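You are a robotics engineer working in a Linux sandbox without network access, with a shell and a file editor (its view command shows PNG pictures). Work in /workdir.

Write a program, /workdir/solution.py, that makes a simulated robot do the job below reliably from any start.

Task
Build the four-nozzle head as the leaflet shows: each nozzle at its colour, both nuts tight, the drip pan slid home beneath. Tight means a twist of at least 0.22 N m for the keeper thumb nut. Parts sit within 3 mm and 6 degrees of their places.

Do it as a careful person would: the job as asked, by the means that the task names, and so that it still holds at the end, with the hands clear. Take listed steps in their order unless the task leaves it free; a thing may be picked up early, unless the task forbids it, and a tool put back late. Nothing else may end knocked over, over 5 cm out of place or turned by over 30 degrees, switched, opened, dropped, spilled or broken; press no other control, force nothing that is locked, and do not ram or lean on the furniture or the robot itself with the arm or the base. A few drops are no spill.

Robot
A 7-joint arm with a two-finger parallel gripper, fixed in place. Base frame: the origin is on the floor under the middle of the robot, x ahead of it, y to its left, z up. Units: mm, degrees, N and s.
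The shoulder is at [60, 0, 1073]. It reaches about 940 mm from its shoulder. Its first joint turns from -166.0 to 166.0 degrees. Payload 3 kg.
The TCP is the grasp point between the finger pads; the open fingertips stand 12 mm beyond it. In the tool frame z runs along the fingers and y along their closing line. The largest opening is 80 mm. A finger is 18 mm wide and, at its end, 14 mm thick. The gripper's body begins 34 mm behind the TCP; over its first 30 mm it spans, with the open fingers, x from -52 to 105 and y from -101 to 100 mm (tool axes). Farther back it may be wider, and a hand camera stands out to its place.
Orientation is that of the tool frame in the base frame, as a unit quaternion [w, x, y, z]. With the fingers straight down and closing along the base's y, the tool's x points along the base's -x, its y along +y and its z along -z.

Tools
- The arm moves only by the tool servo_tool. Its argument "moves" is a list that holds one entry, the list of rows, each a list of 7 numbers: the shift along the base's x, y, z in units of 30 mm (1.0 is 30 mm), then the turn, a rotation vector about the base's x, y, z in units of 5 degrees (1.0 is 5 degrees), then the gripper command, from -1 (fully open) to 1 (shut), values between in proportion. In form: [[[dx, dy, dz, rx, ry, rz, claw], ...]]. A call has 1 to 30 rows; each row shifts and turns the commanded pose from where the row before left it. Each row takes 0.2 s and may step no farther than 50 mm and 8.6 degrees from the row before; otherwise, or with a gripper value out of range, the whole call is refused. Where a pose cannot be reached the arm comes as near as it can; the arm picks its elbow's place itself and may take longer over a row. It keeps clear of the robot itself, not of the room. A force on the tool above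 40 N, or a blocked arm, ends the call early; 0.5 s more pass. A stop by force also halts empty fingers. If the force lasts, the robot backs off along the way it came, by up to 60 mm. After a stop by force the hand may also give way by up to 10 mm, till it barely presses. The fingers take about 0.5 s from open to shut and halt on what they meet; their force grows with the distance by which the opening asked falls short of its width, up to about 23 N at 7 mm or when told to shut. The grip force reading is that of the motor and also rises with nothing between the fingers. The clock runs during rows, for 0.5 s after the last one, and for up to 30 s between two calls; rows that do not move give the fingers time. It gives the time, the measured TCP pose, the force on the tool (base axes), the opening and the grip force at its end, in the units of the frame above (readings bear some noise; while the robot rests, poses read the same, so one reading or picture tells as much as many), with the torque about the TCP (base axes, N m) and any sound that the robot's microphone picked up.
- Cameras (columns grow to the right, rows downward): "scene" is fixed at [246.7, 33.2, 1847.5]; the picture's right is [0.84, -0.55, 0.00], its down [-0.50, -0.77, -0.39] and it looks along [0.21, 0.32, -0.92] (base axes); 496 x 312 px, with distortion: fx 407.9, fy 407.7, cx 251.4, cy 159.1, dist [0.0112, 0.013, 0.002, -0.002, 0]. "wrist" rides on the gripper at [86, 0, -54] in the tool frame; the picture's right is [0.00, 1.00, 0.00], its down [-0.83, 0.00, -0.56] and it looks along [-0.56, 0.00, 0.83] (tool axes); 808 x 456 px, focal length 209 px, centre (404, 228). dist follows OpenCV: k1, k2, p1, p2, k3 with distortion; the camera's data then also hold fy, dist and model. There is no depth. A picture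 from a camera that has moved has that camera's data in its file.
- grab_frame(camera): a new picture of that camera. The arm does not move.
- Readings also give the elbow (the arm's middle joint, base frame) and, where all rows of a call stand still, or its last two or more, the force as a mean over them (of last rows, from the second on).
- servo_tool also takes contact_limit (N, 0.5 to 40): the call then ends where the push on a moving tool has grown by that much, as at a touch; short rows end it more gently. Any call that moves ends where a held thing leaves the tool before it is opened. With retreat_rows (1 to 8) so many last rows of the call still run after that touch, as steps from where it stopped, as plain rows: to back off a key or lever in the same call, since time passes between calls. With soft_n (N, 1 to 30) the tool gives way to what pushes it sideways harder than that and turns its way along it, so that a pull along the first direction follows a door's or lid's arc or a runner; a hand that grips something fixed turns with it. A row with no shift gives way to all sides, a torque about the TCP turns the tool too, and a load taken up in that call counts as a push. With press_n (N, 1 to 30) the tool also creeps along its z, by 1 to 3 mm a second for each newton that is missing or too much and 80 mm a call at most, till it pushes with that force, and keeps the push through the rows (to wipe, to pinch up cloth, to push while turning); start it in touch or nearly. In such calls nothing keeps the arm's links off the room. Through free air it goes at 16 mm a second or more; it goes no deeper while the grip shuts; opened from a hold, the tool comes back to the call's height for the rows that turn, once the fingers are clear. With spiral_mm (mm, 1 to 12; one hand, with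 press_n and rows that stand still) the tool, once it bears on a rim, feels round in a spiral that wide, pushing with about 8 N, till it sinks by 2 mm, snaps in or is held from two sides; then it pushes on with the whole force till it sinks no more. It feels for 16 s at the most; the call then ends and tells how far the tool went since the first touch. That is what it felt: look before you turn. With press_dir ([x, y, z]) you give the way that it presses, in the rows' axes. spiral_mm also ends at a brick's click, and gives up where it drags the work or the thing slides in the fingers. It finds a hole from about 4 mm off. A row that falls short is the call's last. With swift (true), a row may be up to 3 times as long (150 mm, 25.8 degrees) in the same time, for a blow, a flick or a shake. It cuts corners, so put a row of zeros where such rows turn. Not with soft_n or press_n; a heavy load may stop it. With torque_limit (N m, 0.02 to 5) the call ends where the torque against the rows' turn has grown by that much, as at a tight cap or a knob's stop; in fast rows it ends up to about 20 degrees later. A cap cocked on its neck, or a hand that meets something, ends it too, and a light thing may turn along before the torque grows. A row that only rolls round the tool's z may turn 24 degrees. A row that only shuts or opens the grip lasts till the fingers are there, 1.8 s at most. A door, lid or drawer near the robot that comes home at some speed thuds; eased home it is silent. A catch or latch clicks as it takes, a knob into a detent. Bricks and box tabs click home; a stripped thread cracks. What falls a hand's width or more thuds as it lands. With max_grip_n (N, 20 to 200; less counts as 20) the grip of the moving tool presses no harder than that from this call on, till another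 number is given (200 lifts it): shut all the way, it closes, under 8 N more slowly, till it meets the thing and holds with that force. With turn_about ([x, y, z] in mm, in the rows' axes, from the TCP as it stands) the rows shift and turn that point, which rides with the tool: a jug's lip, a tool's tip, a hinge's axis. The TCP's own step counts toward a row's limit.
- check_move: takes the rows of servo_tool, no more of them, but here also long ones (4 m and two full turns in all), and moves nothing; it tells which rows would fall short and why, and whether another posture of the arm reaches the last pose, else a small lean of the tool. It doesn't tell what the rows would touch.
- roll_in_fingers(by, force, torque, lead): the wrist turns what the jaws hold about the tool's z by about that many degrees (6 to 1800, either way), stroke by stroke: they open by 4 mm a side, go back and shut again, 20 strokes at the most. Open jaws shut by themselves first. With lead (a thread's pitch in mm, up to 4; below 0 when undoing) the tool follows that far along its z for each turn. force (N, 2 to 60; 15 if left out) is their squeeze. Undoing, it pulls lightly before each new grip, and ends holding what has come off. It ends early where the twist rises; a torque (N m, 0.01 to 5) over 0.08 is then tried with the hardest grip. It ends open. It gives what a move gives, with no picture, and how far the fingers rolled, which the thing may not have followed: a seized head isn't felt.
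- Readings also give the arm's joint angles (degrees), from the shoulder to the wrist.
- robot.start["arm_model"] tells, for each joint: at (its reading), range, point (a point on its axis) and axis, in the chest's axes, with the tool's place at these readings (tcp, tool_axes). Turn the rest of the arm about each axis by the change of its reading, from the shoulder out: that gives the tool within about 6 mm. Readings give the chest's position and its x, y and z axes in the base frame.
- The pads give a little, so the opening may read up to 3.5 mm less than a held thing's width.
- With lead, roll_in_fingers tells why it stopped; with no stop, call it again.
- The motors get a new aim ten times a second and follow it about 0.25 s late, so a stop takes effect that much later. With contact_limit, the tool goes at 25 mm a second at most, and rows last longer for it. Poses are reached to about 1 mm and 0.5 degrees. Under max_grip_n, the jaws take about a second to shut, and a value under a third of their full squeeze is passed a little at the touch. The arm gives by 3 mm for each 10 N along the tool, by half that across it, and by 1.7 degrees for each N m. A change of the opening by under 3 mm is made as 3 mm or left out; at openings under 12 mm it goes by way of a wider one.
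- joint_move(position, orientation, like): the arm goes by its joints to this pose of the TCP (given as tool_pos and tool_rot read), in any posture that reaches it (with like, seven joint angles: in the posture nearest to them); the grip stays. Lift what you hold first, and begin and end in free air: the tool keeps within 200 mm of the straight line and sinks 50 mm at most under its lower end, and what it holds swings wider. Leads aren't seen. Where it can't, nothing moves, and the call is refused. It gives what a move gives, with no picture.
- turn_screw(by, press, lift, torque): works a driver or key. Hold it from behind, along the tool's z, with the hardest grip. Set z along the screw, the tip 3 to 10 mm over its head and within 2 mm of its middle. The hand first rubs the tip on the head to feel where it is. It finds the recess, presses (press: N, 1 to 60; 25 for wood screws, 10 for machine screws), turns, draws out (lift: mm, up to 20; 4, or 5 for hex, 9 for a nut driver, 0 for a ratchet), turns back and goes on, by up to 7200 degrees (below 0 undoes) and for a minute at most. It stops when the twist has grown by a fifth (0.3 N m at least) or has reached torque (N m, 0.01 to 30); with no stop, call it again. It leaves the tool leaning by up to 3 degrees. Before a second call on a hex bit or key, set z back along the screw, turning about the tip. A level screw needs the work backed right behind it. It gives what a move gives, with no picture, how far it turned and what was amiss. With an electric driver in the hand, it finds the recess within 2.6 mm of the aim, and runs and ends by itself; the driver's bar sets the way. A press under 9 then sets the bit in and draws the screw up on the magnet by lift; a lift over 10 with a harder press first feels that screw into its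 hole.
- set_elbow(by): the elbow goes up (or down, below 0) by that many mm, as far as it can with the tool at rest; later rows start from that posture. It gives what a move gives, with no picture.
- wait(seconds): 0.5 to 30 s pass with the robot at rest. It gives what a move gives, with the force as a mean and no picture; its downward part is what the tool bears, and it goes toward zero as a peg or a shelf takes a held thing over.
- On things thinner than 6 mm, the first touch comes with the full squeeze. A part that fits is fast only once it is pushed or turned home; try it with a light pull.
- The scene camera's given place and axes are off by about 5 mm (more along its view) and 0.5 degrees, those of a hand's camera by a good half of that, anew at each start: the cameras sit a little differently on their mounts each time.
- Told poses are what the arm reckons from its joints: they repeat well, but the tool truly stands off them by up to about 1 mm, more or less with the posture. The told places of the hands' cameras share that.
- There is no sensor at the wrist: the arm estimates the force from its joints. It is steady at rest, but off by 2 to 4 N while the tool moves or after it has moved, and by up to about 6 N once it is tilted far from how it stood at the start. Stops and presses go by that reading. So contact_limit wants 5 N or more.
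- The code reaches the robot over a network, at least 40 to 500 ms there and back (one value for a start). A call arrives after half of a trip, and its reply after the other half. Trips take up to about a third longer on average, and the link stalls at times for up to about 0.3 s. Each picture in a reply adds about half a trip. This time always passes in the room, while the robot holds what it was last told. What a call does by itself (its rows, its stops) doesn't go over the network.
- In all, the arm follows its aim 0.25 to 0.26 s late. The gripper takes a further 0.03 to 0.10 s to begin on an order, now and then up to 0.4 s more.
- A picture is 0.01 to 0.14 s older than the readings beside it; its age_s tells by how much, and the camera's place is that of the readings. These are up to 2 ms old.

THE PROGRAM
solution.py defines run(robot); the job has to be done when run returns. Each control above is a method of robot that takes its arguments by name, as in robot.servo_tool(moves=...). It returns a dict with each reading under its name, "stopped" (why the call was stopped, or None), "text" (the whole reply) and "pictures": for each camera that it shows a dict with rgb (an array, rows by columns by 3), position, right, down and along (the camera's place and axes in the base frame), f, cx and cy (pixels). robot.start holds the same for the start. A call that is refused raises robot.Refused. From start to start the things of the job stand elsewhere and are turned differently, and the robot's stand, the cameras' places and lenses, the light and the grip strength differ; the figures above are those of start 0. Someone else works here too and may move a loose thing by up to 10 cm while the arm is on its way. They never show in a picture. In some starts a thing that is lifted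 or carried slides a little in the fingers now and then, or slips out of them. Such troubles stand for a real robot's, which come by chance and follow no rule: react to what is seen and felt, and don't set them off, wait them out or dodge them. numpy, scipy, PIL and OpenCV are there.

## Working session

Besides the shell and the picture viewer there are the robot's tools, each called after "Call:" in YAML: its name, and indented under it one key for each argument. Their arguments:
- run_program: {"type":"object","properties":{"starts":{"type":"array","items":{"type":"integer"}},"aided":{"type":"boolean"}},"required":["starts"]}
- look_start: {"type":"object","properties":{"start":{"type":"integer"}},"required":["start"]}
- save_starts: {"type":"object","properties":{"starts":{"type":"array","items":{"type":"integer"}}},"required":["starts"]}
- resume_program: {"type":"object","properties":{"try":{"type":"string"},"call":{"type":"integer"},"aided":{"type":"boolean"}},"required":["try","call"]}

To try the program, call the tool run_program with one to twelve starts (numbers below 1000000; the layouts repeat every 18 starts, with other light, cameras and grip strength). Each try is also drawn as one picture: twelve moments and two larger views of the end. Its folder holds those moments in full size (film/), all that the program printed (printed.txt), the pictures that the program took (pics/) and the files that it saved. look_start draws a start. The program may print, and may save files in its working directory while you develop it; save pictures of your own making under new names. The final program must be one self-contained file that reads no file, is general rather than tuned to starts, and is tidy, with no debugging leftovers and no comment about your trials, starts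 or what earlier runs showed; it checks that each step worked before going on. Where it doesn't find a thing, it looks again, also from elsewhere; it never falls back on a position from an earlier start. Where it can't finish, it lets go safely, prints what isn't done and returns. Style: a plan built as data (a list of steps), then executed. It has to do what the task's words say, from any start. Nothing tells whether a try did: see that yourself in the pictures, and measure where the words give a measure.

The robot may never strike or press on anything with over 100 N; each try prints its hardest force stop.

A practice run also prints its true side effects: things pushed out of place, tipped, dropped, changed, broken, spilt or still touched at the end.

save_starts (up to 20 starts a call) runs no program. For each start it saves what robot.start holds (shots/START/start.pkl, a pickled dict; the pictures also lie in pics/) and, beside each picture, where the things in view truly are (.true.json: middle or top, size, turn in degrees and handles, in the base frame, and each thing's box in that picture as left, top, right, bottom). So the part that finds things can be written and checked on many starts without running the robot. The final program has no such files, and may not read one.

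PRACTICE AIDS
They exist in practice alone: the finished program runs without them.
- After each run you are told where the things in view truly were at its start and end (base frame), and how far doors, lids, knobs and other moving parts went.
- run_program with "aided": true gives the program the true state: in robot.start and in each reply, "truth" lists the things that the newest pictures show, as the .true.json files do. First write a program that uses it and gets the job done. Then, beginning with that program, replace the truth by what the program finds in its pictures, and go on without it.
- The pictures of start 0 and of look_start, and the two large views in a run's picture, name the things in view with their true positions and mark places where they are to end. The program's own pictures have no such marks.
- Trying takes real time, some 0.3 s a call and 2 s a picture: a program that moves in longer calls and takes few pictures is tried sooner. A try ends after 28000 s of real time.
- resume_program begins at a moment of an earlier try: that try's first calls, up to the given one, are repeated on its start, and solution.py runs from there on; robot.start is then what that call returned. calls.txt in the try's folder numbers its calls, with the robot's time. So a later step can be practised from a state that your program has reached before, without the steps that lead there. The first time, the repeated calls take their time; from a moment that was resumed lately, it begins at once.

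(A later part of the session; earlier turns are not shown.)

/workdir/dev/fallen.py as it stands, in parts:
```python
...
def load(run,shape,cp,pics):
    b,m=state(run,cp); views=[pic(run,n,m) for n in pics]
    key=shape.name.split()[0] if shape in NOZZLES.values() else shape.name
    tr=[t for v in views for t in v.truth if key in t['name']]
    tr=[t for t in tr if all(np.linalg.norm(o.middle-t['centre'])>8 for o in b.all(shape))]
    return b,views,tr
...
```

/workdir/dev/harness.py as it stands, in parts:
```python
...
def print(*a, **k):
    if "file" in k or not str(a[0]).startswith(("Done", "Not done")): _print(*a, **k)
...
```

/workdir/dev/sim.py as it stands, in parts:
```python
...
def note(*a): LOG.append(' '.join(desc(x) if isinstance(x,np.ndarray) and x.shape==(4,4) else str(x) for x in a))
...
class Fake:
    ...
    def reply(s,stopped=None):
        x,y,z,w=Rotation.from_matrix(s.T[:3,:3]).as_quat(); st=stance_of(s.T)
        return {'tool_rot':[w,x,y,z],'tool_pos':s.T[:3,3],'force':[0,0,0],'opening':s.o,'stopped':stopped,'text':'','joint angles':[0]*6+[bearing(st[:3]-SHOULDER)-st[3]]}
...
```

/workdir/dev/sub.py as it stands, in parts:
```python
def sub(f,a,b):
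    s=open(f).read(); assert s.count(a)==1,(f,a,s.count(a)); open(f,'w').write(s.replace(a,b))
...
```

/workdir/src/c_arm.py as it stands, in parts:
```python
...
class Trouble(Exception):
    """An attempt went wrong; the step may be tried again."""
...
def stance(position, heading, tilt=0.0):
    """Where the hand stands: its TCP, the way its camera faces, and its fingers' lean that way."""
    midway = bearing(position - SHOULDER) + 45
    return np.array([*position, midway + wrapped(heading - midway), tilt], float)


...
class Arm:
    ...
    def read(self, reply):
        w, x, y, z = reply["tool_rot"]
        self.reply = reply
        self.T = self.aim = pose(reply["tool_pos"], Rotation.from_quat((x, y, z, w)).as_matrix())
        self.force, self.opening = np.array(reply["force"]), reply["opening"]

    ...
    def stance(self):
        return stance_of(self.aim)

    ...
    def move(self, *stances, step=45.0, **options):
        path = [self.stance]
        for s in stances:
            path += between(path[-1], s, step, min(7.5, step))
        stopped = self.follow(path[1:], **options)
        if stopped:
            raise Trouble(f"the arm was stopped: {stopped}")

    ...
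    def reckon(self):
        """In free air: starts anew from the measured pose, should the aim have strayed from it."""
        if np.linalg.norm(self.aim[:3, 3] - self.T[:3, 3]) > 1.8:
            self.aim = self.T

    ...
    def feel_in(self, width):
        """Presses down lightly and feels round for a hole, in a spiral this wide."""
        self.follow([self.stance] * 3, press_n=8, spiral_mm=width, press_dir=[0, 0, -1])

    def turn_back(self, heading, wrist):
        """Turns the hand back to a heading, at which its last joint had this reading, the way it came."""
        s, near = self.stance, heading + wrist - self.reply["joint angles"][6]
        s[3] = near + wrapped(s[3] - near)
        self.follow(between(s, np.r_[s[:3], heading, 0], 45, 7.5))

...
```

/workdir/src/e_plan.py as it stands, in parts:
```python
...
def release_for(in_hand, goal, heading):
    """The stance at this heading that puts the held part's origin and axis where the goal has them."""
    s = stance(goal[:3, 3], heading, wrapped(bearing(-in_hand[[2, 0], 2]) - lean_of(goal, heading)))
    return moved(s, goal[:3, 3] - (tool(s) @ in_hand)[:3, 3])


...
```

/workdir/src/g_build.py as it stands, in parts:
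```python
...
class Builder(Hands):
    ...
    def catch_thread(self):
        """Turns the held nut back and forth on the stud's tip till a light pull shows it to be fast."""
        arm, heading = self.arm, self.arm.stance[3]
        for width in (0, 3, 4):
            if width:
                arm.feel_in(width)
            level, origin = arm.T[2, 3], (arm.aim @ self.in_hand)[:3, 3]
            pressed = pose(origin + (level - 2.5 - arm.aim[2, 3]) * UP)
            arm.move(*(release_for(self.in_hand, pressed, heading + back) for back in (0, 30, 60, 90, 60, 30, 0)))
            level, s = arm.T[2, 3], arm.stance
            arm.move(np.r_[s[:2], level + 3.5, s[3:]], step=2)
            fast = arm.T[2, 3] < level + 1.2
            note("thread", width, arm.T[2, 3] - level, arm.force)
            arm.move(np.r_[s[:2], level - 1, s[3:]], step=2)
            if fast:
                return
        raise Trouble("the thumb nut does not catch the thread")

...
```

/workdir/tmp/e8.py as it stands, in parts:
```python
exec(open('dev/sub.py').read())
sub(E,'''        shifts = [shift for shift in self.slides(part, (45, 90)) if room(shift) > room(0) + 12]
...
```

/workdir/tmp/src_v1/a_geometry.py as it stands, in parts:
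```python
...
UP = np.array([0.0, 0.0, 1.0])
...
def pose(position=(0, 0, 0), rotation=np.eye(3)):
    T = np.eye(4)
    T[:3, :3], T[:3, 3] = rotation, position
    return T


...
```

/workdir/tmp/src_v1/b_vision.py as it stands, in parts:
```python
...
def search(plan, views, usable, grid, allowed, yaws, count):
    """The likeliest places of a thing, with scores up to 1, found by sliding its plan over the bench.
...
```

```bash
cd /workdir && cat src/f_job.py; cat dev/harness.py dev/mk.sh; ls runs | tail -20
```

```text
# ---------------------------------------------------------------- finding and handling the parts

OVERVIEW, EMPTY = 1100.0, 3.0
MARK = (-15.0, -22.0, 103.5)
MARK_TINTS = {"red": (-0.9, 0.0), "yellow": (-0.15, 1.0), "green": (0.8, 0.45), "blue": (0.6, -0.8)}


def around(radius, azimuth, z):
    """A point at this distance and bearing from the shoulder."""
    return (SHOULDER + radius * towards(azimuth)) * (1, 1, 0) + z * UP


class Hands:
    """Finds, fetches and sets down the parts."""

    def __init__(self, robot):
        self.arm, self.bench = Arm(robot), Bench()
        self.planner = Planner(self.bench)
        self.part, self.in_hand = None, None

    @property
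    def frame(self):
        return self.bench.all(FRAME)[0]

    @property
    def facing(self):
        return bearing(self.frame.T[:3, 1])

    def travel(self, s, opening=None):
        """Goes to a stance by a clear way; empty fingers first take the given opening."""
        arm, first = self.arm, []
        if opening not in (None, arm.claw) and not self.part:
            if self.bench.clearance(arm.stance, opening, (), -np.inf) < 3:
                self.back_off(opening)
            arm.claw, first = opening, [arm.stance]
        arm.move(*first, *self.planner.way(arm.stance, s, arm.opening if self.part else arm.claw,
                                           self.part, self.in_hand))
        arm.reckon()

    def untwist(self):
        """Brings the elbow back over the arm, high above the bench, if it has swung to the side."""
        arm = self.arm
        if abs(arm.reply["joint angles"][2]) > 65:
            azimuth = bearing(arm.T[:3, 3] - SHOULDER)
            self.travel(stance(around(420, azimuth, OVERVIEW + 50), azimuth))
            arm.call("joint_move", position=arm.reply["tool_pos"], orientation=arm.reply["tool_rot"],
                     like=[azimuth, -25, 0, 130, 0, 70, 0])

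    def views_from(self, stances):
        """A picture from each stance, or from as little above it as leaves the hand clear."""
        views = []
        for s in stances:
            free = [t for t in (moved(s, h * UP) for h in range(0, 140, 20)) if self.bench.clearance(t, 80) > 15]
            if free:
                self.travel(free[0], 80.0)
                views.append(self.arm.look())
        return views

    def overviews(self):
        """Stances from which the bench is seen from above to both sides of the frame."""
        azimuth = bearing(self.frame.middle - SHOULDER)
        radius = min(apart(self.frame.middle, SHOULDER) + 40, 670)
        return [stance(around(radius, azimuth + side * 8, OVERVIEW - 10), azimuth + side * 70, -15)
                for side in (-1, 1)]

    def about(self, point, height):
        """Stances from which a place on the bench is seen from three sides."""
        azimuth = bearing(point - SHOULDER)
        middle = around(np.clip(apart(point, SHOULDER), 390, 720), azimuth, TABLE + height)
        return [stance(middle - 30 * towards(azimuth + turned), azimuth + turned, -8) for turned in (-75, 15, 105)]

    def facing_frame(self, places):
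        return [stance(apply(self.frame.T, at), self.facing + turned, tilt) for at, turned, tilt in places]

    def survey(self):
        """Finds everything on the bench, and how the hand camera sits on its mount."""
        arm, bench = self.arm, self.bench
        scene = arm.scene()
        mat = scene.on_level(np.argwhere(scene.colours["mat"])[::7, ::-1], TABLE) - SHOULDER
        middle = bearing(unit(mat[np.hypot(mat[:, 0], mat[:, 1]) < 850]).sum(0))
        arm.move(np.r_[arm.stance[:2], OVERVIEW, arm.stance[3:]])
        bench.things, views = [], []
        for azimuths in ((middle + 18, middle - 18), (middle - 55, middle + 55)):
            if not bench.things:
                views += self.views_from(stance(around(450, a, OVERVIEW), a, -8) for a in azimuths)
                bench.outline(views)
                bench.take_stock(views, [FRAME])
        if not bench.things:
            raise Trouble("the frame is not in sight")
        views += self.views_from(self.overviews())
        bench.things = []
        bench.take_stock(views, [shape for shape in STOCK if shape not in NOZZLES.values()])
        for nozzle in NOZZLES.values():
            bench.find_in_caddy(nozzle, views)
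        if FRAME in bench.missing():
            raise Trouble("the frame is not in sight")
        frame = self.frame
        close = self.views_from(self.facing_frame((
            ((60, 0, 200), 70, -10), ((0, 20, 250), 0, -25), ((-60, 0, 200), -70, -10), ((0, 10, 180), 0, 0))))
        result = fit(FRAME, frame.T, views + close, (10, 10, 1, 0, 0, 5), bench.blocks(frame),
                     (10, 6, 4, 3, 2, 1.5, 1.5), mount=arm.mount)
        note("frame", result.T, result.support, arm.mount[:3, 3])
        if result.support < 0.5:
            raise Trouble("the frame is not seen clearly")
        frame.T = result.T
        bench.things = [frame]
        bench.take_stock(views)
        for t in bench.things: note(t.shape.name, t.T)
        self.restock()

    def read_marks(self):
        """The hole for each colour, from the marks on the front of the bridge."""
        for at in ((0, -75, 165), (0, -100, 175), (10, -65, 185)):
            for view in self.views_from(self.facing_frame([(at, 0, 8)])):
                tints = np.array([view.tint(apply(self.frame.T, np.add(MARK, (x, 0, 0))),
                                            apply(self.frame.T, np.add(MARK, (x + 25, 0, 0)))) for x in HOLES])
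                likeness = unit(tints) @ unit(np.array(list(MARK_TINTS.values()))).T
                colours = [list(MARK_TINTS)[i] for i in likeness.argmax(1)]
                note("marks", colours, tints.ravel())
                if len(set(colours)) == len(HOLES) and np.linalg.norm(tints, axis=1).min() > 0.25:
                    return dict(zip(colours, HOLES))
        raise Trouble("the colour marks can't be read")

    def restock(self):
        """Looks for whatever is missing: where it was last, then farther and farther about."""
        bench = self.bench
        azimuth = bearing(self.frame.middle - SHOULDER)
        rounds = [self.about(thing.middle, height) for height in (190, 300) for thing in bench.lost]
        rounds += [self.about(around(600, azimuth + turned, 0), 300) for turned in (-35, 0, 35)]
        for stances in rounds:
            if set(bench.missing()) - {LEAFLET, CADDY}:
                views = self.views_from(stances)
                bench.strike_off(views)
                bench.take_stock(views, fallen=True)

    def refit(self, part, views, spread, reaches=(8, 5, 3, 2, 1.5)):
        """Corrects a part's pose from the pictures, which have to show it there."""
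        result = fit(part.shape, part.T, views, spread, self.bench.blocks(part), reaches, bearing(part.T[:3, 2]))
        note("refit", part.shape.name, result.T, result.support, result.count, "by", result.T[:3, 3] - part.T[:3, 3])
        if result.support < part.sure:
            self.bench.lose(part)
            raise Trouble(f"the {part.shape.name} is not where it was")
        part.T = result.T

    def pick(self, part, grasp, exactly=True, slack=SLACK):
        """Takes hold of a part, aiming the grasp anew from each closer look; exactly is for building in."""
        arm, grip, planned = self.arm, GRIPS[part.shape], part.T
        is_round, lying = isinstance(part.shape, Turned), abs(part.T[2, 2]) < 0.97
        spin = 0 if is_round and not lying and part.shape is not NUT else 30
        roll, pitch = 20 * (lying and part.shape is NUT), 3 * lying
        above, wide = moved(grasp, HOVER * UP), grip.width + SLACK + 14
        self.travel(above, wide if self.bench.clearance(above, wide) > 3 else grip.width + slack)
        views = [arm.look()]
        if self.bench.strike_off(views):
            raise Trouble("something on the bench has been moved")
        self.refit(part, views, (10, 10, 0.5 + lying, roll, pitch, spin))
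        if is_round:
            planned = pose(planned[:3, 3], rotation_onto(part.T[:3, 2], planned[:3, 2]) @ part.T[:3, :3])
        grasp = stance_of(part.T @ inverse(planned) @ tool(grasp))
        grasp[2] += max(0.0, part.footing + TIP_ROOM - tip_room(grasp))
        arm.claw = grip.width + slack
        arm.move(moved(grasp, (HOVER - 6) * UP), moved(grasp, 8 * UP), step=15)
        arm.settle(grasp)
        views.append(arm.look())
        self.refit(part, views, (2, 2, 1, roll / 2, pitch, spin / 5), (3, 2, 1.5))
        arm.grip(0)
        note("gripped", arm.opening, (inverse(views[-1].tool) @ part.T)[:3, 3], arm.T[:3, 3] - views[-1].tool[:3, 3])
        if arm.opening < EMPTY or exactly and not grip.width - 7 < arm.opening < grip.width + 3:
            self.bench.lose(part)
            raise Trouble(f"the fingers missed the {part.shape.name}")
        self.part, self.in_hand = part, centred(inverse(views[-1].tool) @ part.T, part.shape)

    def lift(self):
        """Lifts the held part out of the caddy or its seat, and over the small parts."""
        upright = (self.arm.T @ self.in_hand)[2, 2] > 0.9
        self.arm.rise(86 if self.part.shape in NOZZLES.values() and upright else 36)

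    def check_hold(self, view):
        """Measures how the part sits in the fingers. Returns how far it has slid; None if it isn't made out."""
        shape, held, heading = self.part.shape, view.tool @ self.in_hand, self.arm.stance[3]
        best = first = fit(shape, held, [view], (2, 0.5, 3, 0, 4, 0), reaches=(4, 3, 2, 1.5), heading=heading)
        to_beat = first.support + 0.08
        if first.support < 0.65:
            for drop, pitch in itertools.product((0, 5, -5, 10), (0, -8, 8, -18, 18, -30, 30, -45, 45)):
                guess = nudged(held, np.r_[-drop * UP, pitch * view.tool[:3, 1]], view.tool[:3, 3])
                other = fit(shape, guess, [view], (4, 0.5, 4, 0, 6, 0), heading=heading)
                worth = other.support - max(0.0, angle(other.T[:3, 2], held[:3, 2]) - 4) / 120
                if other.count > 20 and worth > to_beat:
                    best, to_beat = other, worth
        slide = np.abs(apply(best.T, shape.skin) - apply(held, shape.skin)).max()
        note("hold", (inverse(view.tool) @ best.T)[:3, 3], self.in_hand[:3, 3], lean_of(best.T, heading) - lean_of(held, heading), first.support, best.support, best.count, "slide", slide)
        if best.support < self.part.sure:
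            return None
        if slide < 2 and isinstance(shape, Turned):
            best = fit(shape, held, [view], (1, 0.5, 0.1, 0, 0.3, 0), reaches=(2, 1.5), heading=heading)
        self.in_hand = centred(inverse(view.tool) @ best.T, shape)
        self.part.T = view.tool @ self.in_hand
        return slide

    def release(self):
        """Opens the fingers from the part and lifts them off it."""
        part = self.part
        self.arm.ease()
        part.T = self.arm.T @ self.in_hand
        self.arm.grip(GRIPS[part.shape].width + 10)
        self.part = None
        self.arm.rise(HOVER)
        return part

    def set_down(self, goal, heading):
        """Puts the held part on the table. Unless it was put squarely on its foot, it is then looked for."""
        self.travel(moved(release_for(self.in_hand, goal, heading), HOVER * UP))
        view = self.arm.look()
        if self.bench.strike_off([view], self.part):
            raise Trouble("something on the bench has been moved")
        slide = self.check_hold(view)
        s = release_for(self.in_hand, goal, heading)
        if abs(s[4] - self.arm.stance[4]) > 8:
            s = moved(self.arm.stance, -HOVER * UP)
        s[2] += max(0.0, TABLE + 1 - tip_room(s))
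        self.arm.move(moved(s, 20 * UP), step=15)
        self.arm.advance(s, -UP)
        part = self.release()
        if slide is None or angle(part.T[:3, 2], UP) > 5:
            self.bench.lose(part)
        else:
            part.T = flat(*part.T[:2, 3], bearing(part.T[:3, 0]))

    def shift(self, part):
        """Moves a part to a free place that is easy to reach, upright if it can. Returns whether it could."""
        if carry := self.planner.removal(part):
            self.pick(part, carry.grasp, exactly=False)
            self.lift()
            self.set_down(carry.goal, carry.heading)
            return True
        if part.shape is KEEPER and (carry := self.planner.drag(part)):
            self.pick(part, carry.grasp)
            pull = (carry.goal - part.T)[:3, 3] * (1, 1, 0)
            self.arm.move(moved(self.arm.stance, pull + UP), step=12, contact_limit=15)
            self.release()
            part.T = flat(*part.T[:2, 3], bearing(part.T[:3, 0]))
            return True
        if isinstance(part.shape, Turned) and (pinch := self.planner.pinch(part)):
            grasp, slack, end = pinch
            self.pick(part, grasp, exactly=False, slack=slack)
            self.lift()
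            self.travel(moved(end, HOVER * UP))
            self.arm.advance(end, -UP)
            self.bench.lose(self.release())
            return True
        if isinstance(part.shape, Turned) and (sweep := self.planner.sweep(part)):
            start, end = sweep
            self.travel(moved(start, HOVER * UP), 0.0)
            self.bench.lose(part)
            if not self.arm.follow(between(self.arm.stance, start, 8, 5), contact_limit=10):
                self.arm.follow(between(start, end, 8, 5), contact_limit=12)
            self.back_off(0.0)
            return True
        return False

    def fetch(self, shape, places, rise):
        """Takes a part so that it can be built in at one of the places. Returns that place.

        One that lies out of reach or the wrong way for that is first set down in a better place;
        failing that, a part that lies close to it is.
        """
        for _ in range(5):
            self.restock()
            parts = sorted(self.bench.loose(shape), key=lambda part: apart(part.middle, self.arm.T[:3, 3]))
            if not parts:
                raise Trouble(f"no {shape.name} is in sight")
            for part in parts:
                if carry := self.planner.carry(part, places, rise, True):
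                    self.pick(part, carry.grasp)
                    self.lift()
                    return carry.goal, carry.heading
            neighbours = [thing for part in parts for thing in self.bench.others(*parts)
                          if thing.loose and thing.shape in (BUSH, SPACER, NUT, KEEPER)
                          and min(b.distance(apply(part.T, GRIPS[shape].point)) for b in thing.blocks) < 70]
            if not any(self.shift(thing) for thing in parts + neighbours):
                self.bench.lose(parts[0])
                break
        raise Trouble(f"the {shape.name} lies where the fingers can't take it")

    def back_off(self, opening):
        """Lifts the hand, and what it holds, out of a tight place."""
        arm, part = self.arm, self.part
        arm.ease()
        for risen in range(0, 125, 25):
            above = moved(arm.stance, 25 * UP)
            here, there = (self.bench.clearance(s, opening, [part], -np.inf) for s in (arm.stance, above))
            held = self.bench.gap(part.shape, arm.T @ self.in_hand, [part]) if part else FAR
            barred = there < min(0.0, here) - 2 or wrist_of(above)[1] < min(0.0, wrist_of(arm.stance)[1])
            if risen and min(here, held) > 12 or barred or arm.follow(between(arm.stance, above, 12, 5)):
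                break

    def let_go(self):
        """Sets down whatever the fingers still hold on a free spot, and backs off."""
        part = self.part
        if part and self.arm.opening < EMPTY:
            self.part = None
            self.bench.lose(Thing(part.shape, self.arm.T @ self.in_hand))
            self.bench.lose(part)
        elif part:
            self.back_off(self.arm.opening)
            part.T = self.arm.T @ self.in_hand
            for goal, heading in itertools.chain.from_iterable(self.planner.resting_places(part)):
                heading = heading_for(self.in_hand, goal) if heading is None else heading
                s = moved(release_for(self.in_hand, goal, heading), 4 * UP)
                worth = self.planner.worth(s, self.arm.opening + 10, HOVER, goal[:3, 3], [part])
                if abs(s[4]) < 55 and worth > -np.inf:
                    return self.set_down(goal, heading)
            raise Trouble(f"there is no place to set the {part.shape.name} down")
        else:
            self.arm.grip(max(self.arm.claw, self.arm.opening + 10))
        self.back_off(self.arm.opening)




# ================================================================ development harness
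import pickle, time
np.set_printoptions(suppress=True, precision=2, linewidth=170)
LOG = open("log.txt", "w"); T0 = time.process_time()
def note(*items):
    if isinstance(items[0], str) and items[0] == "#": return
    def show(x):
        if isinstance(x, np.ndarray) and x.shape == (4, 4):
            return f"{x[:3,3].round(2)} yaw {bearing(x[:3,0]):.2f} lean {angle(x[:3,2],UP):.2f}"
        if isinstance(x, (float, np.floating)): return f"{x:.2f}"
        return str(x)
    print(*map(show, items), file=LOG, flush=True)
class Spy:
    def __init__(self, robot):
        self.robot, self.start, self.Refused, self.n, self.pics, self.opening = robot, robot.start, robot.Refused, 0, 0, robot.start["opening"]
        self.truth = None
    def __getattr__(self, name):
        def call(**kw):
            self.n += 1
            try:
                r = getattr(self.robot, name)(**kw)
            except self.robot.Refused as e:
                note(f"  #{self.n} {name} REFUSED", e); raise
            self.truth = r.get("truth", self.truth)
            if name == "grab_frame":
                pic = r["pictures"][kw["camera"]]
                pickle.dump((kw["camera"], pic, self.opening, r.get("truth")), open(f"v{self.n:03d}.pkl", "wb"))
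                note(f"  #{self.n} picture", kw["camera"])
            elif name != "check_move":
                self.opening = r["opening"]
                known = ('t','tool_pos','tool_rot','force','wrist_torque','opening','grip_force','joint angles','elbow','chest position','chest axes',"joints allow a turn about the tool's z of",'truth')
                extra = [l for l in r["text"].split("\n") if l.split(":")[0] not in known and not l.startswith("mean f")]
                opts = {k: v for k, v in kw.items() if k != "moves"}
                note(f"  #{self.n}", name if name != "servo_tool" else f"{len(kw['moves'][0])}r", opts or "", "t", r["t"], r["tool_pos"], "F", r["force"], "o", r["opening"], r["grip_force"], "j", np.round(r["joint angles"]).astype(int)[[2,3,4,5,6]], *extra)
            return r
        return call
def checkpoint(H, holes, steps):
    n = H.arm.robot.n
    note("  checkpoint", n, "cpu", time.process_time() - T0)
    pack = lambda things: [(t.shape.name, t.T, t.loose) for t in things]
    pickle.dump((pack(H.bench.things), H.arm.mount, H.bench.grid, H.bench.inland, n, holes, [s.title for s in steps], pack(H.bench.lost)), open(f'state{n:03d}.pkl', 'wb'))
def load_state(H, path):
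    th, mount, H.bench.grid, H.bench.inland, n, holes, titles, lost = pickle.load(open('/workdir/runs/' + path + '.pkl', 'rb'))
    names = {s.name: s for s in STOCK}
    H.bench.things = [Thing(names[k], T, l) for k, T, l in th]; H.arm.mount = mount; H.arm.claw = H.arm.opening
    H.bench.lost = [Thing(names[k], T, l) for k, T, l in lost]
    plan = {s.title: s for s in make_plan(holes, list(holes))}
    return holes, [plan[t] for t in titles]
_print = print
def print(*a, **k):
    if "file" in k or not str(a[0]).startswith(("Done", "Not done")): _print(*a, **k)
_run = run
def run(robot):
    _run(Spy(robot))
def resume(robot, path, count=99):
    H = Builder(Spy(robot)); holes, steps = load_state(H, path)
    for step in steps[:count]:
        note("STEP", step.title); checkpoint(H, holes, steps[steps.index(step):] if False else [s for s in steps[[t.title for t in steps].index(step.title):]])
        H.persist(H.carry_out, step); print("Done:", step.title)
def resume_lost(robot, path, at):
    H = Builder(Spy(robot)); holes, steps = load_state(H, path); step = steps[0]
    part = H.bench.loose(step.shape)[0]; part.T = H.frame.T @ pose(at); H.bench.lose(part)
    note("STEP", step.title); checkpoint(H, holes, steps)
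    global ATTEMPTS; ATTEMPTS = 3
    H.persist(H.carry_out, step); _print("Done:", step.title)
# mk.sh [state [count]]: builds the development program
cd /workdir; cat src/*.py dev/harness.py > solution.py
if [ -n "$1" ]; then printf 'def run(robot):\n    resume(robot, "%s", %s)\n' "$1" "${2:-99}" >> solution.py; fi
python -m pyflakes solution.py 2>/dev/null; python -m py_compile solution.py
038_start3006
038_start3007
038_start3008
038_start3009
038_start3010
038_start3011
039_start3012
039_start3013
039_start3014
039_start3015
039_start3016
039_start3017
039_start3018
039_start3019
039_start3020
039_start3021
039_start3022
039_start3023
040_start3014
041_start3013
```

```bash
cd /workdir && cat dev/sim.py; cat dev/simall.sh; cat dev/nuts.py; cat solution.py | tail -50
```

```text
# offline planner test: perfect sensing, kinematics only
import sys,time,glob,pickle,types
exec(open('/workdir/dev/t1.py').read())
LOG=[]
def note(*a): LOG.append(' '.join(desc(x) if isinstance(x,np.ndarray) and x.shape==(4,4) else str(x) for x in a))
def checkpoint(*a): pass
OBS=[]
for d in sorted(glob.glob('/workdir/runs/02[01]_*')):
    b,m=state(d.split('/')[-1]); iF=inverse(b.all(FRAME)[0].T)
    OBS.append([(t.shape,iF@t.T) for t in b.things])
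def layout(seed):
    rng=np.random.default_rng(abs(seed))
    if seed<0: return state(sorted(glob.glob('/workdir/runs/02[01]_*'))[-seed-1].split('/')[-1])[0],rng
    while True:
        az=rng.uniform(-40,60); F=flat(*around(rng.uniform(445,670),az,0)[:2],az-90+rng.uniform(-15,10))
        b=Bench(); b.things=[Thing(FRAME,F,False)]
        b.grid=grid_about(F[:3,3],780); l=apply(inverse(F),b.grid); front=rng.uniform(235,290)
        b.inland=np.minimum(np.minimum(600-abs(l[...,0]),l[...,1]+front),560-l[...,1]).astype(np.float32)
        def put(shape,pool,jit,yaw,gap,rmax):
            for _ in range(60):
                c=[T for o in OBS for s,T in o if s in pool]; T=c[rng.integers(len(c))]
                T=F@flat(*(T[:2,3]+rng.uniform(-jit,jit,2)),bearing(T[:3,0])+rng.uniform(-yaw,yaw),0)
                T[2,3]=TABLE
                if b.gap(shape,T)>gap and b.from_edge(apply(T,shape.skin)).min()>5 and 275<apart(apply(T,shape.middle),SHOULDER)<rmax-(70 if rmax<900 and abs((inverse(F)@T)[0,3])<230 else 0) and (shape is LEAFLET or b.gap(shape,T,b.others(*b.all(LEAFLET)))>29):
                    b.things.append(Thing(shape,T,shape is not LEAFLET)); return True
        if not (put(LEAFLET,[LEAFLET],15,5,29,2000) and put(CADDY,[CADDY],35,12,15,825) and put(PAN,[PAN],35,10,12,860) and put(KEEPER,[KEEPER],35,10,22,880)): continue
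        C=b.all(CADDY)[0].T
        for n,x in zip(NOZZLES.values(),rng.permutation(SLOTS)): b.things.append(Thing(n,C@pose((x,0,CADDY_TOP))))
        if all(put(s,[BUSH,SPACER,NUT],35,180,18,875) for s in [BUSH]*4+[SPACER]*2+[NUT]*2): return b,rng
class Fake:
    Refused=KeyError
    def __init__(s): s.T=tool(stance(np.array([126,373,1100.]),0)); s.o=80.; s.rows=0; s.start=s.reply(); s.H=None
    def reply(s,stopped=None):
        x,y,z,w=Rotation.from_matrix(s.T[:3,:3]).as_quat(); st=stance_of(s.T)
        return {'tool_rot':[w,x,y,z],'tool_pos':s.T[:3,3],'force':[0,0,0],'opening':s.o,'stopped':stopped,'text':'','joint angles':[0]*6+[bearing(st[:3]-SHOULDER)-st[3]]}
    def servo_tool(s,moves,**k):
        for r in moves[0]:
            s.T=pose(s.T[:3,3]+30*np.array(r[:3]),Rotation.from_rotvec(5*np.array(r[3:6]),degrees=True).as_matrix()@s.T[:3,:3]); s.rows+=1
            s.o=max((1-r[6])*40,s.width)
        return s.reply()
    width=0
    def roll_in_fingers(s,**k): s.T=shifted(s.T,-8*UP); s.o=51; s.width=0; return s.reply('torque asked for')
def fit(shape,T,*a,**k): return Fit(T,1.0,100)
class Sim(Builder):
    def __init__(s,b,rng,nudge):
        super().__init__(Fake()); s.bench=b; s.planner=Planner(b); s.rng=rng; s.nudge=nudge; s.shifts=0; s.picks=0
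        s.arm.look=lambda: types.SimpleNamespace(tool=s.arm.T)
        s.arm.advance=lambda t,way: (s.arm.move(t),0.0)[1]
        b.strike_off=lambda *a: False
    def restock(s):
        for t in s.bench.lost:
            if isinstance(t.shape,Turned):
                lean=min(t.shape.leans(),key=lambda l:abs(l-angle(t.T[:3,2],UP))); spot=apply(t.T,(0,0,t.shape.spot[0]))
                if t.T[2,3]<TABLE+40: t.T=flat(*spot[:2],bearing(t.T[:3,2]))@t.shape.resting(lean)
            s.bench.things.append(t)
        s.bench.lost=[]
    def pick(s,part,grasp,exactly=True,slack=16):
        if s.rng.random()<s.nudge and part.shape is not CADDY and part.T[2,3]<TABLE+30:
            for _ in range(30):
                T=shifted(part.T,s.rng.uniform(30,100)*towards(s.rng.uniform(0,360)))
                if s.bench.gap(part.shape,T,[part])>12 and s.bench.from_edge(apply(T,part.shape.skin)).min()>10 and apart(T[:3,3],SHOULDER)<880:
                    part.T=T; raise Trouble('nudged')
        s.picks+=1
        s.arm.robot.width=0
        grip=lambda o: Arm.grip(s.arm,o)
        def g(o): s.arm.robot.width=GRIPS[part.shape].width; grip(o)
        s.arm.grip=g; super().pick(part,grasp,exactly,slack)
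        def h(o): s.arm.robot.width=0; grip(o)
        s.arm.grip=h
    def check_hold(s,view): s.part.T=view.tool@s.in_hand; return 0
    def look_at(s,step): return []
def one(seed,nudge=0.0,verbose=False):
    b,rng=layout(seed); H=Sim(b,rng,nudge); LOG.clear(); t0=time.process_time()
    holes=dict(zip(NOZZLES,HOLES)); reach={t.shape:apart(t.middle,SHOULDER) for t in b.things}
    steps=make_plan(holes,sorted(holes,key=lambda c:reach[NOZZLES[c]])); out='ok'
    global print; keep=print; print=lambda *a:None
    try:
        for step in steps: note('STEP',step.title); H.persist(H.carry_out,step)
        H.stand_clear()
    except Trouble as t: out=f'FAIL {step.title}: {t}'
    print=keep
    tr=[l for l in LOG if l.startswith('TROUBLE') and 'nudged' not in l]
    print(seed,out,'picks',H.picks,'troubles',len(tr),tr[:1] if out=='ok' else '','cpu %.0f'%(time.process_time()-t0),flush=True)
    if verbose: print('\n'.join(l for l in LOG if not l.startswith(('refit','gripped','near','short','seated'))))
    return H
def plan_view(H,name='a'):
    b=H.bench; iF=inverse(H.frame.T); im=np.full((760,1300,3),255,np.uint8)
    for t in b.things+b.lost:
        for h in t.shape.hulls: cv2.polylines(im,[cv2.convexHull(np.int32(apply(iF@t.T,h)[:,:2]*(1,-1)+(650,420)))],True,(0,0,0) if t.loose else (255,0,0))
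    for r in (300,850): cv2.circle(im,tuple(np.int32(apply(iF,SHOULDER)[:2]*(1,-1)+(650,420)).tolist()),r,(0,200,0))
    cv2.imwrite(f'/workdir/tmp/{name}.png',im)
if __name__=='__main__':
    a,z=int(sys.argv[1]),int(sys.argv[2])
    for seed in range(a,z): H=one(seed,float(sys.argv[3]),z-a==1)
    if z-a==1: plan_view(H)
# simall.sh from count nudge
cd /workdir; h=$(($2/2)); export OMP_NUM_THREADS=1 OPENBLAS_NUM_THREADS=1
timeout 560 python dev/sim.py $1 $(($1+h)) $3 > tmp/s0.txt 2>&1 &
timeout 560 python dev/sim.py $(($1+h)) $(($1+$2)) $3 > tmp/s1.txt 2>&1; wait
cat tmp/s0.txt tmp/s1.txt | grep -v "ok picks [0-9]* troubles 0" | cut -c1-170; echo clean: $(cat tmp/s0.txt tmp/s1.txt | grep -c "ok picks [0-9]* troubles 0"); cat tmp/s0.txt tmp/s1.txt | awk '{if($NF>m)m=$NF; t+=$NF} END{print "cpu max",m,"mean",t/NR}'
# nuts.py : how each nut was set on its stud
import re,sys,glob,numpy as np
rows=[]
for f in sorted(glob.glob('/workdir/runs/0[2-9][0-9]_start[1-9]???/log.txt')):
    if len(sys.argv)>1 and not re.search(sys.argv[1],f): continue
    t=open(f).read()
    for blk in t.split('STEP screw')[1:]:
        for m in re.finditer(r'short (\S+) \[(.*?)\]\n((?:.*spiral.*\n)*)  #\d+ roll_in_fingers.*? t \S+ \[(.*?)\].*? o (\S+)(.*)',blk):
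            before=re.findall(r'#\d+ \dr .*?t \S+ \[(.*?)\] F',blk[:m.start()])[-1]
            a=np.array(eval(before)); b=np.array(eval(m.group(4))); e=np.array(m.group(2).split(),float)
            ends=re.findall(r'roll_in_fingers.*? t \S+ \[(.*?)\]',blk); z=np.array(eval(ends[-1]))
            rows.append((float(m.group(1)),np.hypot(*e[:2]),np.hypot(*(b-a)[:2]),a[2]-z[2],f.split('/')[-2],m.group(5),bool(m.group(3))))
rows.sort()
print(len(rows)); print('short pct',np.percentile([r[0] for r in rows],[0,5,25,50,75,95,100]).round(2))
print('sunk pct',np.percentile([r[3] for r in rows],[0,5,25,50,75,95,100]).round(2))
print('moved xy pct',np.percentile([r[2] for r in rows],[0,5,25,50,75,95,100]).round(2))
for r in rows[-12:]: print('short %.2f armerr %.2f moved %.2f sunk %.1f'%r[:4],*r[4:])
                pickle.dump((kw["camera"], pic, self.opening, r.get("truth")), open(f"v{self.n:03d}.pkl", "wb"))
                note(f"  #{self.n} picture", kw["camera"])
            elif name != "check_move":
                self.opening = r["opening"]
                known = ('t','tool_pos','tool_rot','force','wrist_torque','opening','grip_force','joint angles','elbow','chest position','chest axes',"joints allow a turn about the tool's z of",'truth')
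                extra = [l for l in r["text"].split("\n") if l.split(":")[0] not in known and not l.startswith("mean f")]
                opts = {k: v for k, v in kw.items() if k != "moves"}
                note(f"  #{self.n}", name if name != "servo_tool" else f"{len(kw['moves'][0])}r", opts or "", "t", r["t"], r["tool_pos"], "F", r["force"], "o", r["opening"], r["grip_force"], "j", np.round(r["joint angles"]).astype(int)[[2,3,4,5,6]], *extra)
            return r
        return call
def checkpoint(H, holes, steps):
    n = H.arm.robot.n
    note("  checkpoint", n, "cpu", time.process_time() - T0)
    pack = lambda things: [(t.shape.name, t.T, t.loose) for t in things]
    pickle.dump((pack(H.bench.things), H.arm.mount, H.bench.grid, H.bench.inland, n, holes, [s.title for s in steps], pack(H.bench.lost)), open(f'state{n:03d}.pkl', 'wb'))
def load_state(H, path):
    th, mount, H.bench.grid, H.bench.inland, n, holes, titles, lost = pickle.load(open('/workdir/runs/' + path + '.pkl', 'rb'))
    names = {s.name: s for s in STOCK}
    H.bench.things = [Thing(names[k], T, l) for k, T, l in th]; H.arm.mount = mount; H.arm.claw = H.arm.opening
    H.bench.lost = [Thing(names[k], T, l) for k, T, l in lost]
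    plan = {s.title: s for s in make_plan(holes, list(holes))}
    return holes, [plan[t] for t in titles]
_print = print
def print(*a, **k):
    if "file" in k or not str(a[0]).startswith(("Done", "Not done")): _print(*a, **k)
_run = run
def run(robot):
    _run(Spy(robot))
def resume(robot, path, count=99):
    H = Builder(Spy(robot)); holes, steps = load_state(H, path)
    for step in steps[:count]:
        note("STEP", step.title); checkpoint(H, holes, steps[steps.index(step):] if False else [s for s in steps[[t.title for t in steps].index(step.title):]])
        H.persist(H.carry_out, step); print("Done:", step.title)
def resume_lost(robot, path, at):
    H = Builder(Spy(robot)); holes, steps = load_state(H, path); step = steps[0]
    part = H.bench.loose(step.shape)[0]; part.T = H.frame.T @ pose(at); H.bench.lose(part)
    note("STEP", step.title); checkpoint(H, holes, steps)
    global ATTEMPTS; ATTEMPTS = 3
    H.persist(H.carry_out, step); _print("Done:", step.title)
def run(robot):
    arm = Arm(robot); arm.claw = 0.0
    arm.aim = shifted(arm.aim, -2.75 * UP)
    def show(tag): _print(tag, arm.T[:3,3], 'aim', arm.aim[:3,3], 'F', arm.force, arm.reply['wrist_torque'], 'o', arm.opening, 'j7', arm.reply['joint angles'][6], str(arm.reply['stopped'])[:40], [l for l in arm.reply['text'].split('\n') if 'heard' in l or 'since' in l])
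    def pull():
        low = arm.stance; z = arm.T[2,3]; top = np.r_[low[:2], z + 3.5, low[3:]]
        arm.move(top, step=2); show(f'pull rose {arm.T[2,3]-z:.1f}')
        arm.move(low, step=2); show('back')
    show('start'); pull()
    for k in range(4):
        arm.move(arm.stance - (0,0,0,30,0)); show('turned 30'); pull()
```

```bash
cd /workdir && cut -c1-200 runs/040_start3014/printed.txt | head -50; echo; cut -c1-200 runs/041_start3013/printed.txt | head -40; grep -n "checkpoint\|STEP" runs/039_start3014/log.txt | tail -8
```

```text
start [712.9 245.7 909.9] aim [712.9 245.7 909.9] F [-2.2 -0.6  2.8] [0.06, -0.19, 0.11] o 32.5 j7 24.5 None []
pull rose 1.0 [712.6 245.6 910.9] aim [712.9 245.7 913.9] F [-1.2 -0.2 -0.6] [0.15, -0.2, 0.13] o 32.5 j7 24.5 None []
back [712.7 245.6 909.8] aim [712.9 245.7 909.9] F [-2.2 -0.4  3. ] [0.04, -0.13, 0.13] o 32.5 j7 24.5 None []
turned 50 [713.1 245.5 909.8] aim [713.1 245.5 909.8] F [-0.6 -1.   4.3] [0.03, -0.09, 0.06] o 32.5 j7 71.0 None []
pull rose 0.7 [712.5 245.4 910.5] aim [713.1 245.5 913.8] F [-0.1  0.5 -0.7] [0.04, -0.06, 0.0] o 32.5 j7 70.9 None []
back [712.9 245.5 909.9] aim [713.1 245.5 909.8] F [-1.8 -0.3  4.8] [-0.03, 0.04, 0.04] o 32.5 j7 70.8 None []
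turned 50 [713.  245.5 909.9] aim [713.  245.5 909.9] F [ 0.6 -1.4  5.3] [0.15, -0.18, 0.04] o 32.5 j7 117.1 None []
pull rose 0.8 [712.6 245.7 910.7] aim [713.  245.5 913.9] F [ 0.  -0.8  0.3] [0.2, -0.13, 0.07] o 32.5 j7 117.1 None []
back [712.8 245.6 909.8] aim [713.  245.5 909.9] F [-1.8 -1.3  4.6] [0.18, -0.08, 0.05] o 32.5 j7 117.0 None []
spiral [710.  245.  908.5] aim [710.  245.  908.5] F [-0.6 -1.5  1.9] [0.25, -0.07, 0.13] o 32.5 j7 116.3 stopped in row 3: it sank and bears again, or is held from two sides; the commanded pose is no
pull rose 4.3 [710.  245.  912.8] aim [710.  245.  912.5] F [-1.1 -1.3  0.9] [0.29, -0.15, 0.1] o 32.5 j7 116.4 None []
back [709.7 244.9 908.6] aim [710.  245.  908.5] F [-2.5 -2.1  3.5] [0.25, -0.28, 0.18] o 32.5 j7 116.3 None []

start [659.8 195.9 909.2] aim [659.8  195.9  906.45] F [-4.2 -2.4  8.1] [0.01, 0.09, -0.06] o 32.7 j7 -4.3 None []
pull rose 3.6 [659.7 196.1 912.8] aim [659.8 195.9 912.7] F [-0.2 -1.4  0.5] [0.19, 0.09, -0.05] o 32.7 j7 -4.1 None []
back [659.5 195.9 909.2] aim [659.8  195.9  906.45] F [-6.2 -2.6  8.4] [0.18, 0.03, 0.08] o 32.7 j7 -4.4 None []
turned 30 [659.7 195.9 909.2] aim [659.8  195.9  906.45] F [-7.8 -2.7  7.7] [0.16, -0.24, 0.14] o 32.7 j7 22.9 None []
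pull rose 3.4 [659.7 196.1 912.6] aim [659.8 195.9 912.7] F [-2.  -1.7  0.1] [0.17, -0.18, 0.02] o 32.7 j7 23.1 None []
back [659.7 195.8 909.2] aim [659.8  195.9  906.45] F [-5.3 -1.9  7.9] [0.29, -0.31, 0.16] o 32.7 j7 22.9 None []
turned 30 [659.3 196.5 908.6] aim [659.8  195.9  906.45] F [-9.  -0.3  6.3] [0.07, -0.24, 0.08] o 32.9 j7 50.3 None []
pull rose 2.5 [659.9 196.5 911.1] aim [659.8 195.9 912.1] F [-1.5 -0.6 -0.6] [0.06, -0.12, -0.04] o 32.7 j7 50.4 None []
back [659.7 196.2 908.9] aim [659.8  195.9  906.45] F [-4.2 -0.2  6.8] [0.05, -0.23, -0.09] o 32.7 j7 50.2 None []
turned 30 [659.6 196.5 908.5] aim [659.8  195.9  906.45] F [-0.4 -1.4  3.7] [0.2, 0.08, -0.07] o 32.7 j7 78.1 None []
pull rose 0.0 [659.6 196.5 908.5] aim [659.8 195.9 912. ] F [ 1.8 -1.7 -8.4] [0.22, 0.0, -0.08] o 32.7 j7 78.1 None []
back [659.6 196.5 908.5] aim [659.8  195.9  906.45] F [-1.6 -2.   2.5] [0.19, 0.11, -0.07] o 32.7 j7 78.1 None []
turned 30 [659.9 196.4 908.4] aim [659.8  195.9  906.45] F [-3.5 -2.5  1.7] [0.19, -0.07, 0.01] o 32.7 j7 105.9 None []
pull rose 0.0 [659.9 196.4 908.4] aim [659.8 195.9 911.9] F [-0.3 -2.5 -9.4] [0.23, -0.16, 0.0] o 32.7 j7 105.9 None []
back [659.9 196.4 908.4] aim [659.8  195.9  906.45] F [-3.5 -2.8  1.7] [0.18, -0.06, 0.0] o 32.7 j7 105.9 None []
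458:STEP put spacer 2 on its stud
459:  checkpoint 237 cpu 38.92
487:STEP lay the keeper bar over the nozzles
488:  checkpoint 254 cpu 40.59
542:STEP screw thumb nut 1 tight
543:  checkpoint 289 cpu 43.28
706:STEP screw thumb nut 2 tight
707:  checkpoint 416 cpu 172.65
```

```bash
cd /workdir && python - <<'E'
import re,glob,numpy as np
js=[]
for f in sorted(glob.glob('runs/0[2-9][0-9]_start[1-9]???/log.txt')):
    t=open(f).read()
    for blk in t.split('STEP screw')[1:]:
        m=re.search(r'j \[(.*?)\].*\n(?:(?:advance|short|spiral).*\n)*  #\d+ roll_in_fingers',blk)
        if m: js.append([int(x) for x in m.group(1).split()])
js=np.array(js); print(len(js)); print(np.percentile(js,[0,5,50,95,100],axis=0))
E
python - <<'E'
import pickle,glob
f=sorted(glob.glob('/workdir/shots/*/start.pkl'))[0]
s=pickle.load(open(f,'rb')); print([j['range'] for j in s['arm_model']['joints']] if 'joints' in s['arm_model'] else s['arm_model'])
E
grep -n "HEADINGS" src/*.py | head; grep -n "def release_for" -A12 src/*.py; grep -n "def worth" -A22 src/e_plan.py
```

```text
92
[[-116.     90.    -36.     33.    -48.  ]
 [ -54.6    97.65  -15.25   34.    -14.45]
 [  -9.5   126.5     2.     40.     -3.  ]
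 [  20.    142.     26.05   53.45   24.45]
 [  48.    146.     62.     59.     43.  ]]
{'at': [78.99, -29.46, 0.89, 149.07, 0.62, 60.44, 79.57], 'range': [[-164.0, 164.0], [-99.0, 99.0], [-164.0, 164.0], [6.0, 174.0], [-164.0, 164.0], [-33.0, 179.0], [-209.0, 119.0]], 'point': [[60.0, 0.0, 0.0], [60.0, 0.0, 0.0], [30.3, -152.5, 275.1], [42.8, -81.8, 315.7], [110.2, 286.7, 197.7], [110.2, 286.7, 197.7], [126.1, 373.1, 90.6]], 'axis': [[0.0, 0.0, 1.0], [-0.9816, 0.1909, 0.0], [-0.0939, -0.4827, 0.8707], [-0.9841, 0.1776, -0.0077], [0.1581, 0.8549, -0.4941], [-0.9831, 0.1829, 0.0018], [-0.0019, -0.0006, -1.0]], 'slides': [False, False, False, False, False, False, False], 'tcp': [125.9, 373.1, -9.4], 'tool_axes': [[-1.0, 0.0018, 0.0019], [0.0018, 1.0, -0.0006], [-0.0019, -0.0006, -1.0]]}
src/e_plan.py:11:HEADINGS, SHARES = np.arange(0, 360, 15), np.linspace(0.125, 1, 8)
src/e_plan.py:57:        return HEADINGS + bearing(part.middle - SHOULDER)
src/e_plan.py:184:            for along, turned, tilt in itertools.product(alongs, HEADINGS, TILTS):
src/e_plan.py:218:        shifts = [distance * towards(way) for distance in distances for way in HEADINGS]
src/g_build.py:39:            places = [(goal, self.facing + turned) for turned in sorted(wrapped(HEADINGS), key=abs)]
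src/g_build.py:144:                return self.pick(nut, max((stance(point, heading) for heading in HEADINGS),
src/e_plan.py:34:def release_for(in_hand, goal, heading):
src/e_plan.py-35-    """The stance at this heading that puts the held part's origin and axis where the goal has them."""
src/e_plan.py-36-    s = stance(goal[:3, 3], heading, wrapped(bearing(-in_hand[[2, 0], 2]) - lean_of(goal, heading)))
src/e_plan.py-37-    return moved(s, goal[:3, 3] - (tool(s) @ in_hand)[:3, 3])
src/e_plan.py-38-
src/e_plan.py-39-
src/e_plan.py-40-def heading_for(in_hand, goal):
src/e_plan.py-41-    """The heading that turns a held bar or pan as the goal has it."""
src/e_plan.py-42-    return bearing(goal[:3, :3] @ in_hand[1, :3]) - 90
src/e_plan.py-43-
src/e_plan.py-44-
src/e_plan.py-45-def tip_room(s):
src/e_plan.py-46-    """The height of the fingertips' lowest corner."""
76:    def worth(self, s, opening, rise, target, but=()):
77-        """How good a stance is to go down to from so far above, with the target in sight."""
78-        room = min(wrist_of(moved(s, h * UP))[1] for h in (0, rise))
79-        gaps = []
80-        for h in np.r_[0:rise:14, rise]:
81-            gaps.append(self.bench.clearance(moved(s, h * UP), opening, but))
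82-            if gaps[-1] < 1:
83-                return -np.inf
84-        eye = (tool(moved(s, 20 * UP)) @ CAMERA)[:3, 3]
85-        near = [thing for thing in self.bench.things if apart(thing.middle, target) < 12 or thing in but]
86-        hidden = any(block.hides(target[None], eye, 2)[0] for block in self.bench.blocks(*near)
87-                     if block.distance(target) > 8)
88-        turned = abs(s[3] - bearing(s[:3] - SHOULDER))
89-        return min(*gaps[1:], 9) + 4 * min(room, 1) - turned / 50 - abs(s[4]) / 8 - 8 * hidden
90-
91-    def carry(self, part, places, rise, final, alongs=(0,)):
92-        """The best grasp of a part for one of the places, each a goal pose and a heading or None.
93-
94-        final says that it is to be built in there; alongs are the places along a bar to try.
95-        """
96-        grip, best, best_worth = GRIPS[part.shape], None, -np.inf
97-        opening, floor = grip.width + SLACK, part.footing + TIP_ROOM
98-        if part.shape in (BUSH, NUT) and part.T[2, 2] < -0.9:
```

```bash
cd /workdir && cat > tmp/e.py <<'E'
exec(open('dev/sub.py').read())
s=open('src/g_build.py').read()
a=s.index('        arm, heading = self.arm, self.arm.stance[3]\n        for width in (0, 3, 4):')
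b=s.index('        raise Trouble("the thumb nut does not catch the thread")')
s=s[:a]+'''        arm = self.arm
        for width in (0, 3, 4):
            if width:
                arm.feel_in(width)
            pressed = pose((arm.aim @ self.in_hand)[:3, 3] + (arm.T[2, 3] - 2.5 - arm.aim[2, 3]) * UP)
            backmost = arm.stance[3] + min(90, arm.reply["joint angles"][6] + 190)
            headings = np.r_[np.linspace(arm.stance[3], backmost, 4), backmost - np.array([30, 60, 90])]
            arm.move(*(release_for(self.in_hand, pressed, heading) for heading in headings))
            if arm.resists_pull():
                return
'''+s[b:]
open('src/g_build.py','w').write(s)
sub(C,'''    def turn_back(self''','''    def resists_pull(self):
        """Whether what the fingers hold stays put under a light pull upward."""
        level, s = self.T[2, 3], self.stance
        for pull in (3.5, 6.0):
            self.move(np.r_[s[:2], level + pull, s[3:]], step=2)
            fast = self.T[2, 3] < level + 1.5
            note("thread", pull, self.T[2, 3] - level, self.force)
            if not fast:
                self.reckon()
            if not fast or self.force[2] < -5:
                break
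        self.move(np.r_[s[:2], level - 1, s[3:]], step=2)
        return fast

    def turn_back(self''')
E
python tmp/e.py && sed -i 's/    def look_at(s,step): return \[\]/    def look_at(s,step): return []\n    def catch_thread(s): pass/' dev/sim.py && sh dev/mk.sh 039_start3014/state289 2 && sh dev/simall.sh -16 16 0
```

```text
clean: 16
cpu max 22 mean 15.875
```

```bash
cd /workdir && grep -n "resists_pull" -r src solution.py && tail -3 solution.py && grep -n "catch_thread" dev/sim.py; ls runs | tail -3
```

```text
src/g_build.py:160:            if arm.resists_pull():
src/c_arm.py:136:    def resists_pull(self):
solution.py:721:    def resists_pull(self):
solution.py:1769:            if arm.resists_pull():
    H.persist(H.carry_out, step); _print("Done:", step.title)
def run(robot):
    resume(robot, "039_start3014/state289", 2)
72:    def catch_thread(s): pass
039_start3023
040_start3014
041_start3013
```

Call:
resume_program:
  try: "039_start3014"
  call: 289

```text
start 3014: the program ran to its end; ended at 953 s after 70 calls; force stops 0; side effects: none; picture: runs/042_start3014/film.png
truly, at the start (base frame, mm): drip pan middle [530.0, -50.0, 751.0], turned -93.0 degrees; guide bush middle [803.0, -54.0, 752.0], turned 7.0 degrees; yellow trial nozzle middle [614.0, 325.0, 812.0], turned -126.0 degrees; guide bush middle [650.0, -151.0, 752.0], turned 109.0 degrees; red trial nozzle middle [672.0, 406.0, 812.0], turned -126.0 degrees; guide bush middle [826.0, 31.0, 752.0], turned 124.0 degrees; green trial nozzle middle [584.0, 285.0, 812.0], turned -126.0 degrees; guide bush middle [580.0, -338.0, 752.0], turned 114.0 degrees; blue trial nozzle middle [643.0, 366.0, 812.0], turned -126.0 degrees; keeper bar middle [483.0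, 313.0, 745.0], turned -86.0 degrees; orange spacer middle [576.0, -229.0, 748.0], turned -76.0 degrees; orange spacer middle [813.0, 194.0, 748.0], turned 154.0 degrees; keeper thumb nut middle [759.0, -152.0, 752.0], turned -62.0 degrees; keeper thumb nut middle [820.0, -301.0, 752.0], turned -138.0 degrees
truly, at the end (base frame, mm): drip pan middle [693.0, 100.0, 761.0], turned -90.0 degrees; guide bush middle [710.0, 130.0, 848.0], turned -124.0 degrees; yellow trial nozzle middle [711.0, 189.0, 852.0], turned -101.0 degrees; guide bush middle [710.0, 70.0, 848.0], turned 94.0 degrees; red trial nozzle middle [711.0, 130.0, 852.0], turned -145.0 degrees; guide bush middle [711.0, 189.0, 848.0], turned -15.0 degrees; green trial nozzle middle [711.0, 70.0, 852.0], turned -153.0 degrees; guide bush middle [710.0, 10.0, 848.0], turned 145.0 degrees; blue trial nozzle middle [709.0, 11.0, 852.0], turned -161.0 degrees; keeper bar middle [711.0, 101.0, 870.0], turned -90.0 degrees; orange spacer middle [710.0, 244.0, 858.0], turned 49.0 degrees; keeper thumb nut middle [710.0, 245.0, 887.0], turned -77.0 degrees; keeper thumb nut middle [710.0, -45.0, 887.0], turned -141.0 degrees; leaflet middle [1032.0, 38.0, 873.0], turned -107.0 degrees; nozzle caddy middle [628.0, 345.0, 780.0], turned -126.0 degrees
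```

```bash
cd /workdir && cut -c1-210 runs/042_start3014/log.txt | grep -v picture | sed -n 1,200p | grep -n "STEP\|thread\|short\|spiral\|roll\|TROUBLE\|seated"; cat runs/042_start3014/printed.txt
```

```text
1:STEP screw thumb nut 1 tight
20:short 2.28 [-0.48 -0.22  2.28]
23:thread 3.50 3.10 [-0.6  0.   0.4]
25:  #17 3r {'press_n': 8, 'spiral_mm': 3, 'press_dir': [0, 0, -1]} t 542.60 [710.3, 245.6, 908.4] F [-3.2, -2.3, 2.0] o 32.50 38.80 j [11 92 -8 52 25] the tool went since the first touch: [-1.5, 0.0, -0.9] stoppe
28:thread 3.50 0.00 [ 2.9 -1.8 -4.9]
30:thread 6.00 0.00 [  4.5  -1.1 -10. ]
32:  #22 roll_in_fingers {'by': 720, 'force': 15, 'torque': 0.35, 'lead': 1.25} t 605.70 [709.7, 245.7, 903.9] F [-0.5, -0.5, 0.4] o 51.00 0.10 j [ 5 91 -3 53 23] fingers rolled: 720.0 strokes: 6
33:  #23 roll_in_fingers {'by': 720, 'force': 15, 'torque': 0.35, 'lead': 1.25} t 659.20 [710.5, 245.6, 901.3] F [-0.3, -0.8, 0.9] o 51.00 0.10 j [ 4 91 -2 53 23] fingers rolled: 720.0 strokes: 6
34:  #24 roll_in_fingers {'by': 720, 'force': 15, 'torque': 0.35, 'lead': 1.25} t 730.30 [710.2, 245.8, 899.5] F [-0.5, -0.6, 0.3] o 50.70 0.00 j [ 13  92  -9  52 -27] fingers rolled: 649.0 strokes: 8 stopped: the
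38:seated thumb nut [-0.21 -0.76  0.17] 0.86 59
39:STEP screw thumb nut 2 tight
82:short -1.43 [-0.52  0.21 -1.43]
85:thread 3.50 0.10 [-4.2 -0.3 -4.5]
87:thread 6.00 0.10 [ -4.2   0.  -12.6]
89:  #64 roll_in_fingers {'by': 720, 'force': 15, 'torque': 0.35, 'lead': 1.25} t 842.50 [710.4, -44.3, 903.0] F [-0.9, -0.4, 0.3] o 51.00 0.00 j [  0 103   0  48  -4] fingers rolled: 720.0 strokes: 6
90:  #65 roll_in_fingers {'by': 720, 'force': 15, 'torque': 0.35, 'lead': 1.25} t 895.20 [710.1, -44.4, 901.5] F [-0.9, -1.1, -0.2] o 51.00 0.00 j [ -1 103  -1  49  -3] fingers rolled: 720.0 strokes: 6
91:  #66 roll_in_fingers {'by': 720, 'force': 15, 'torque': 0.35, 'lead': 1.25} t 946.90 [710.3, -44.0, 899.3] F [-1.0, -2.0, -0.3] o 51.00 0.00 j [-12 102   6  49  56] fingers rolled: 622.0 strokes: 6 stopped: th
95:seated thumb nut [-0.42 -0.27 -0.06] 0.89 55
```

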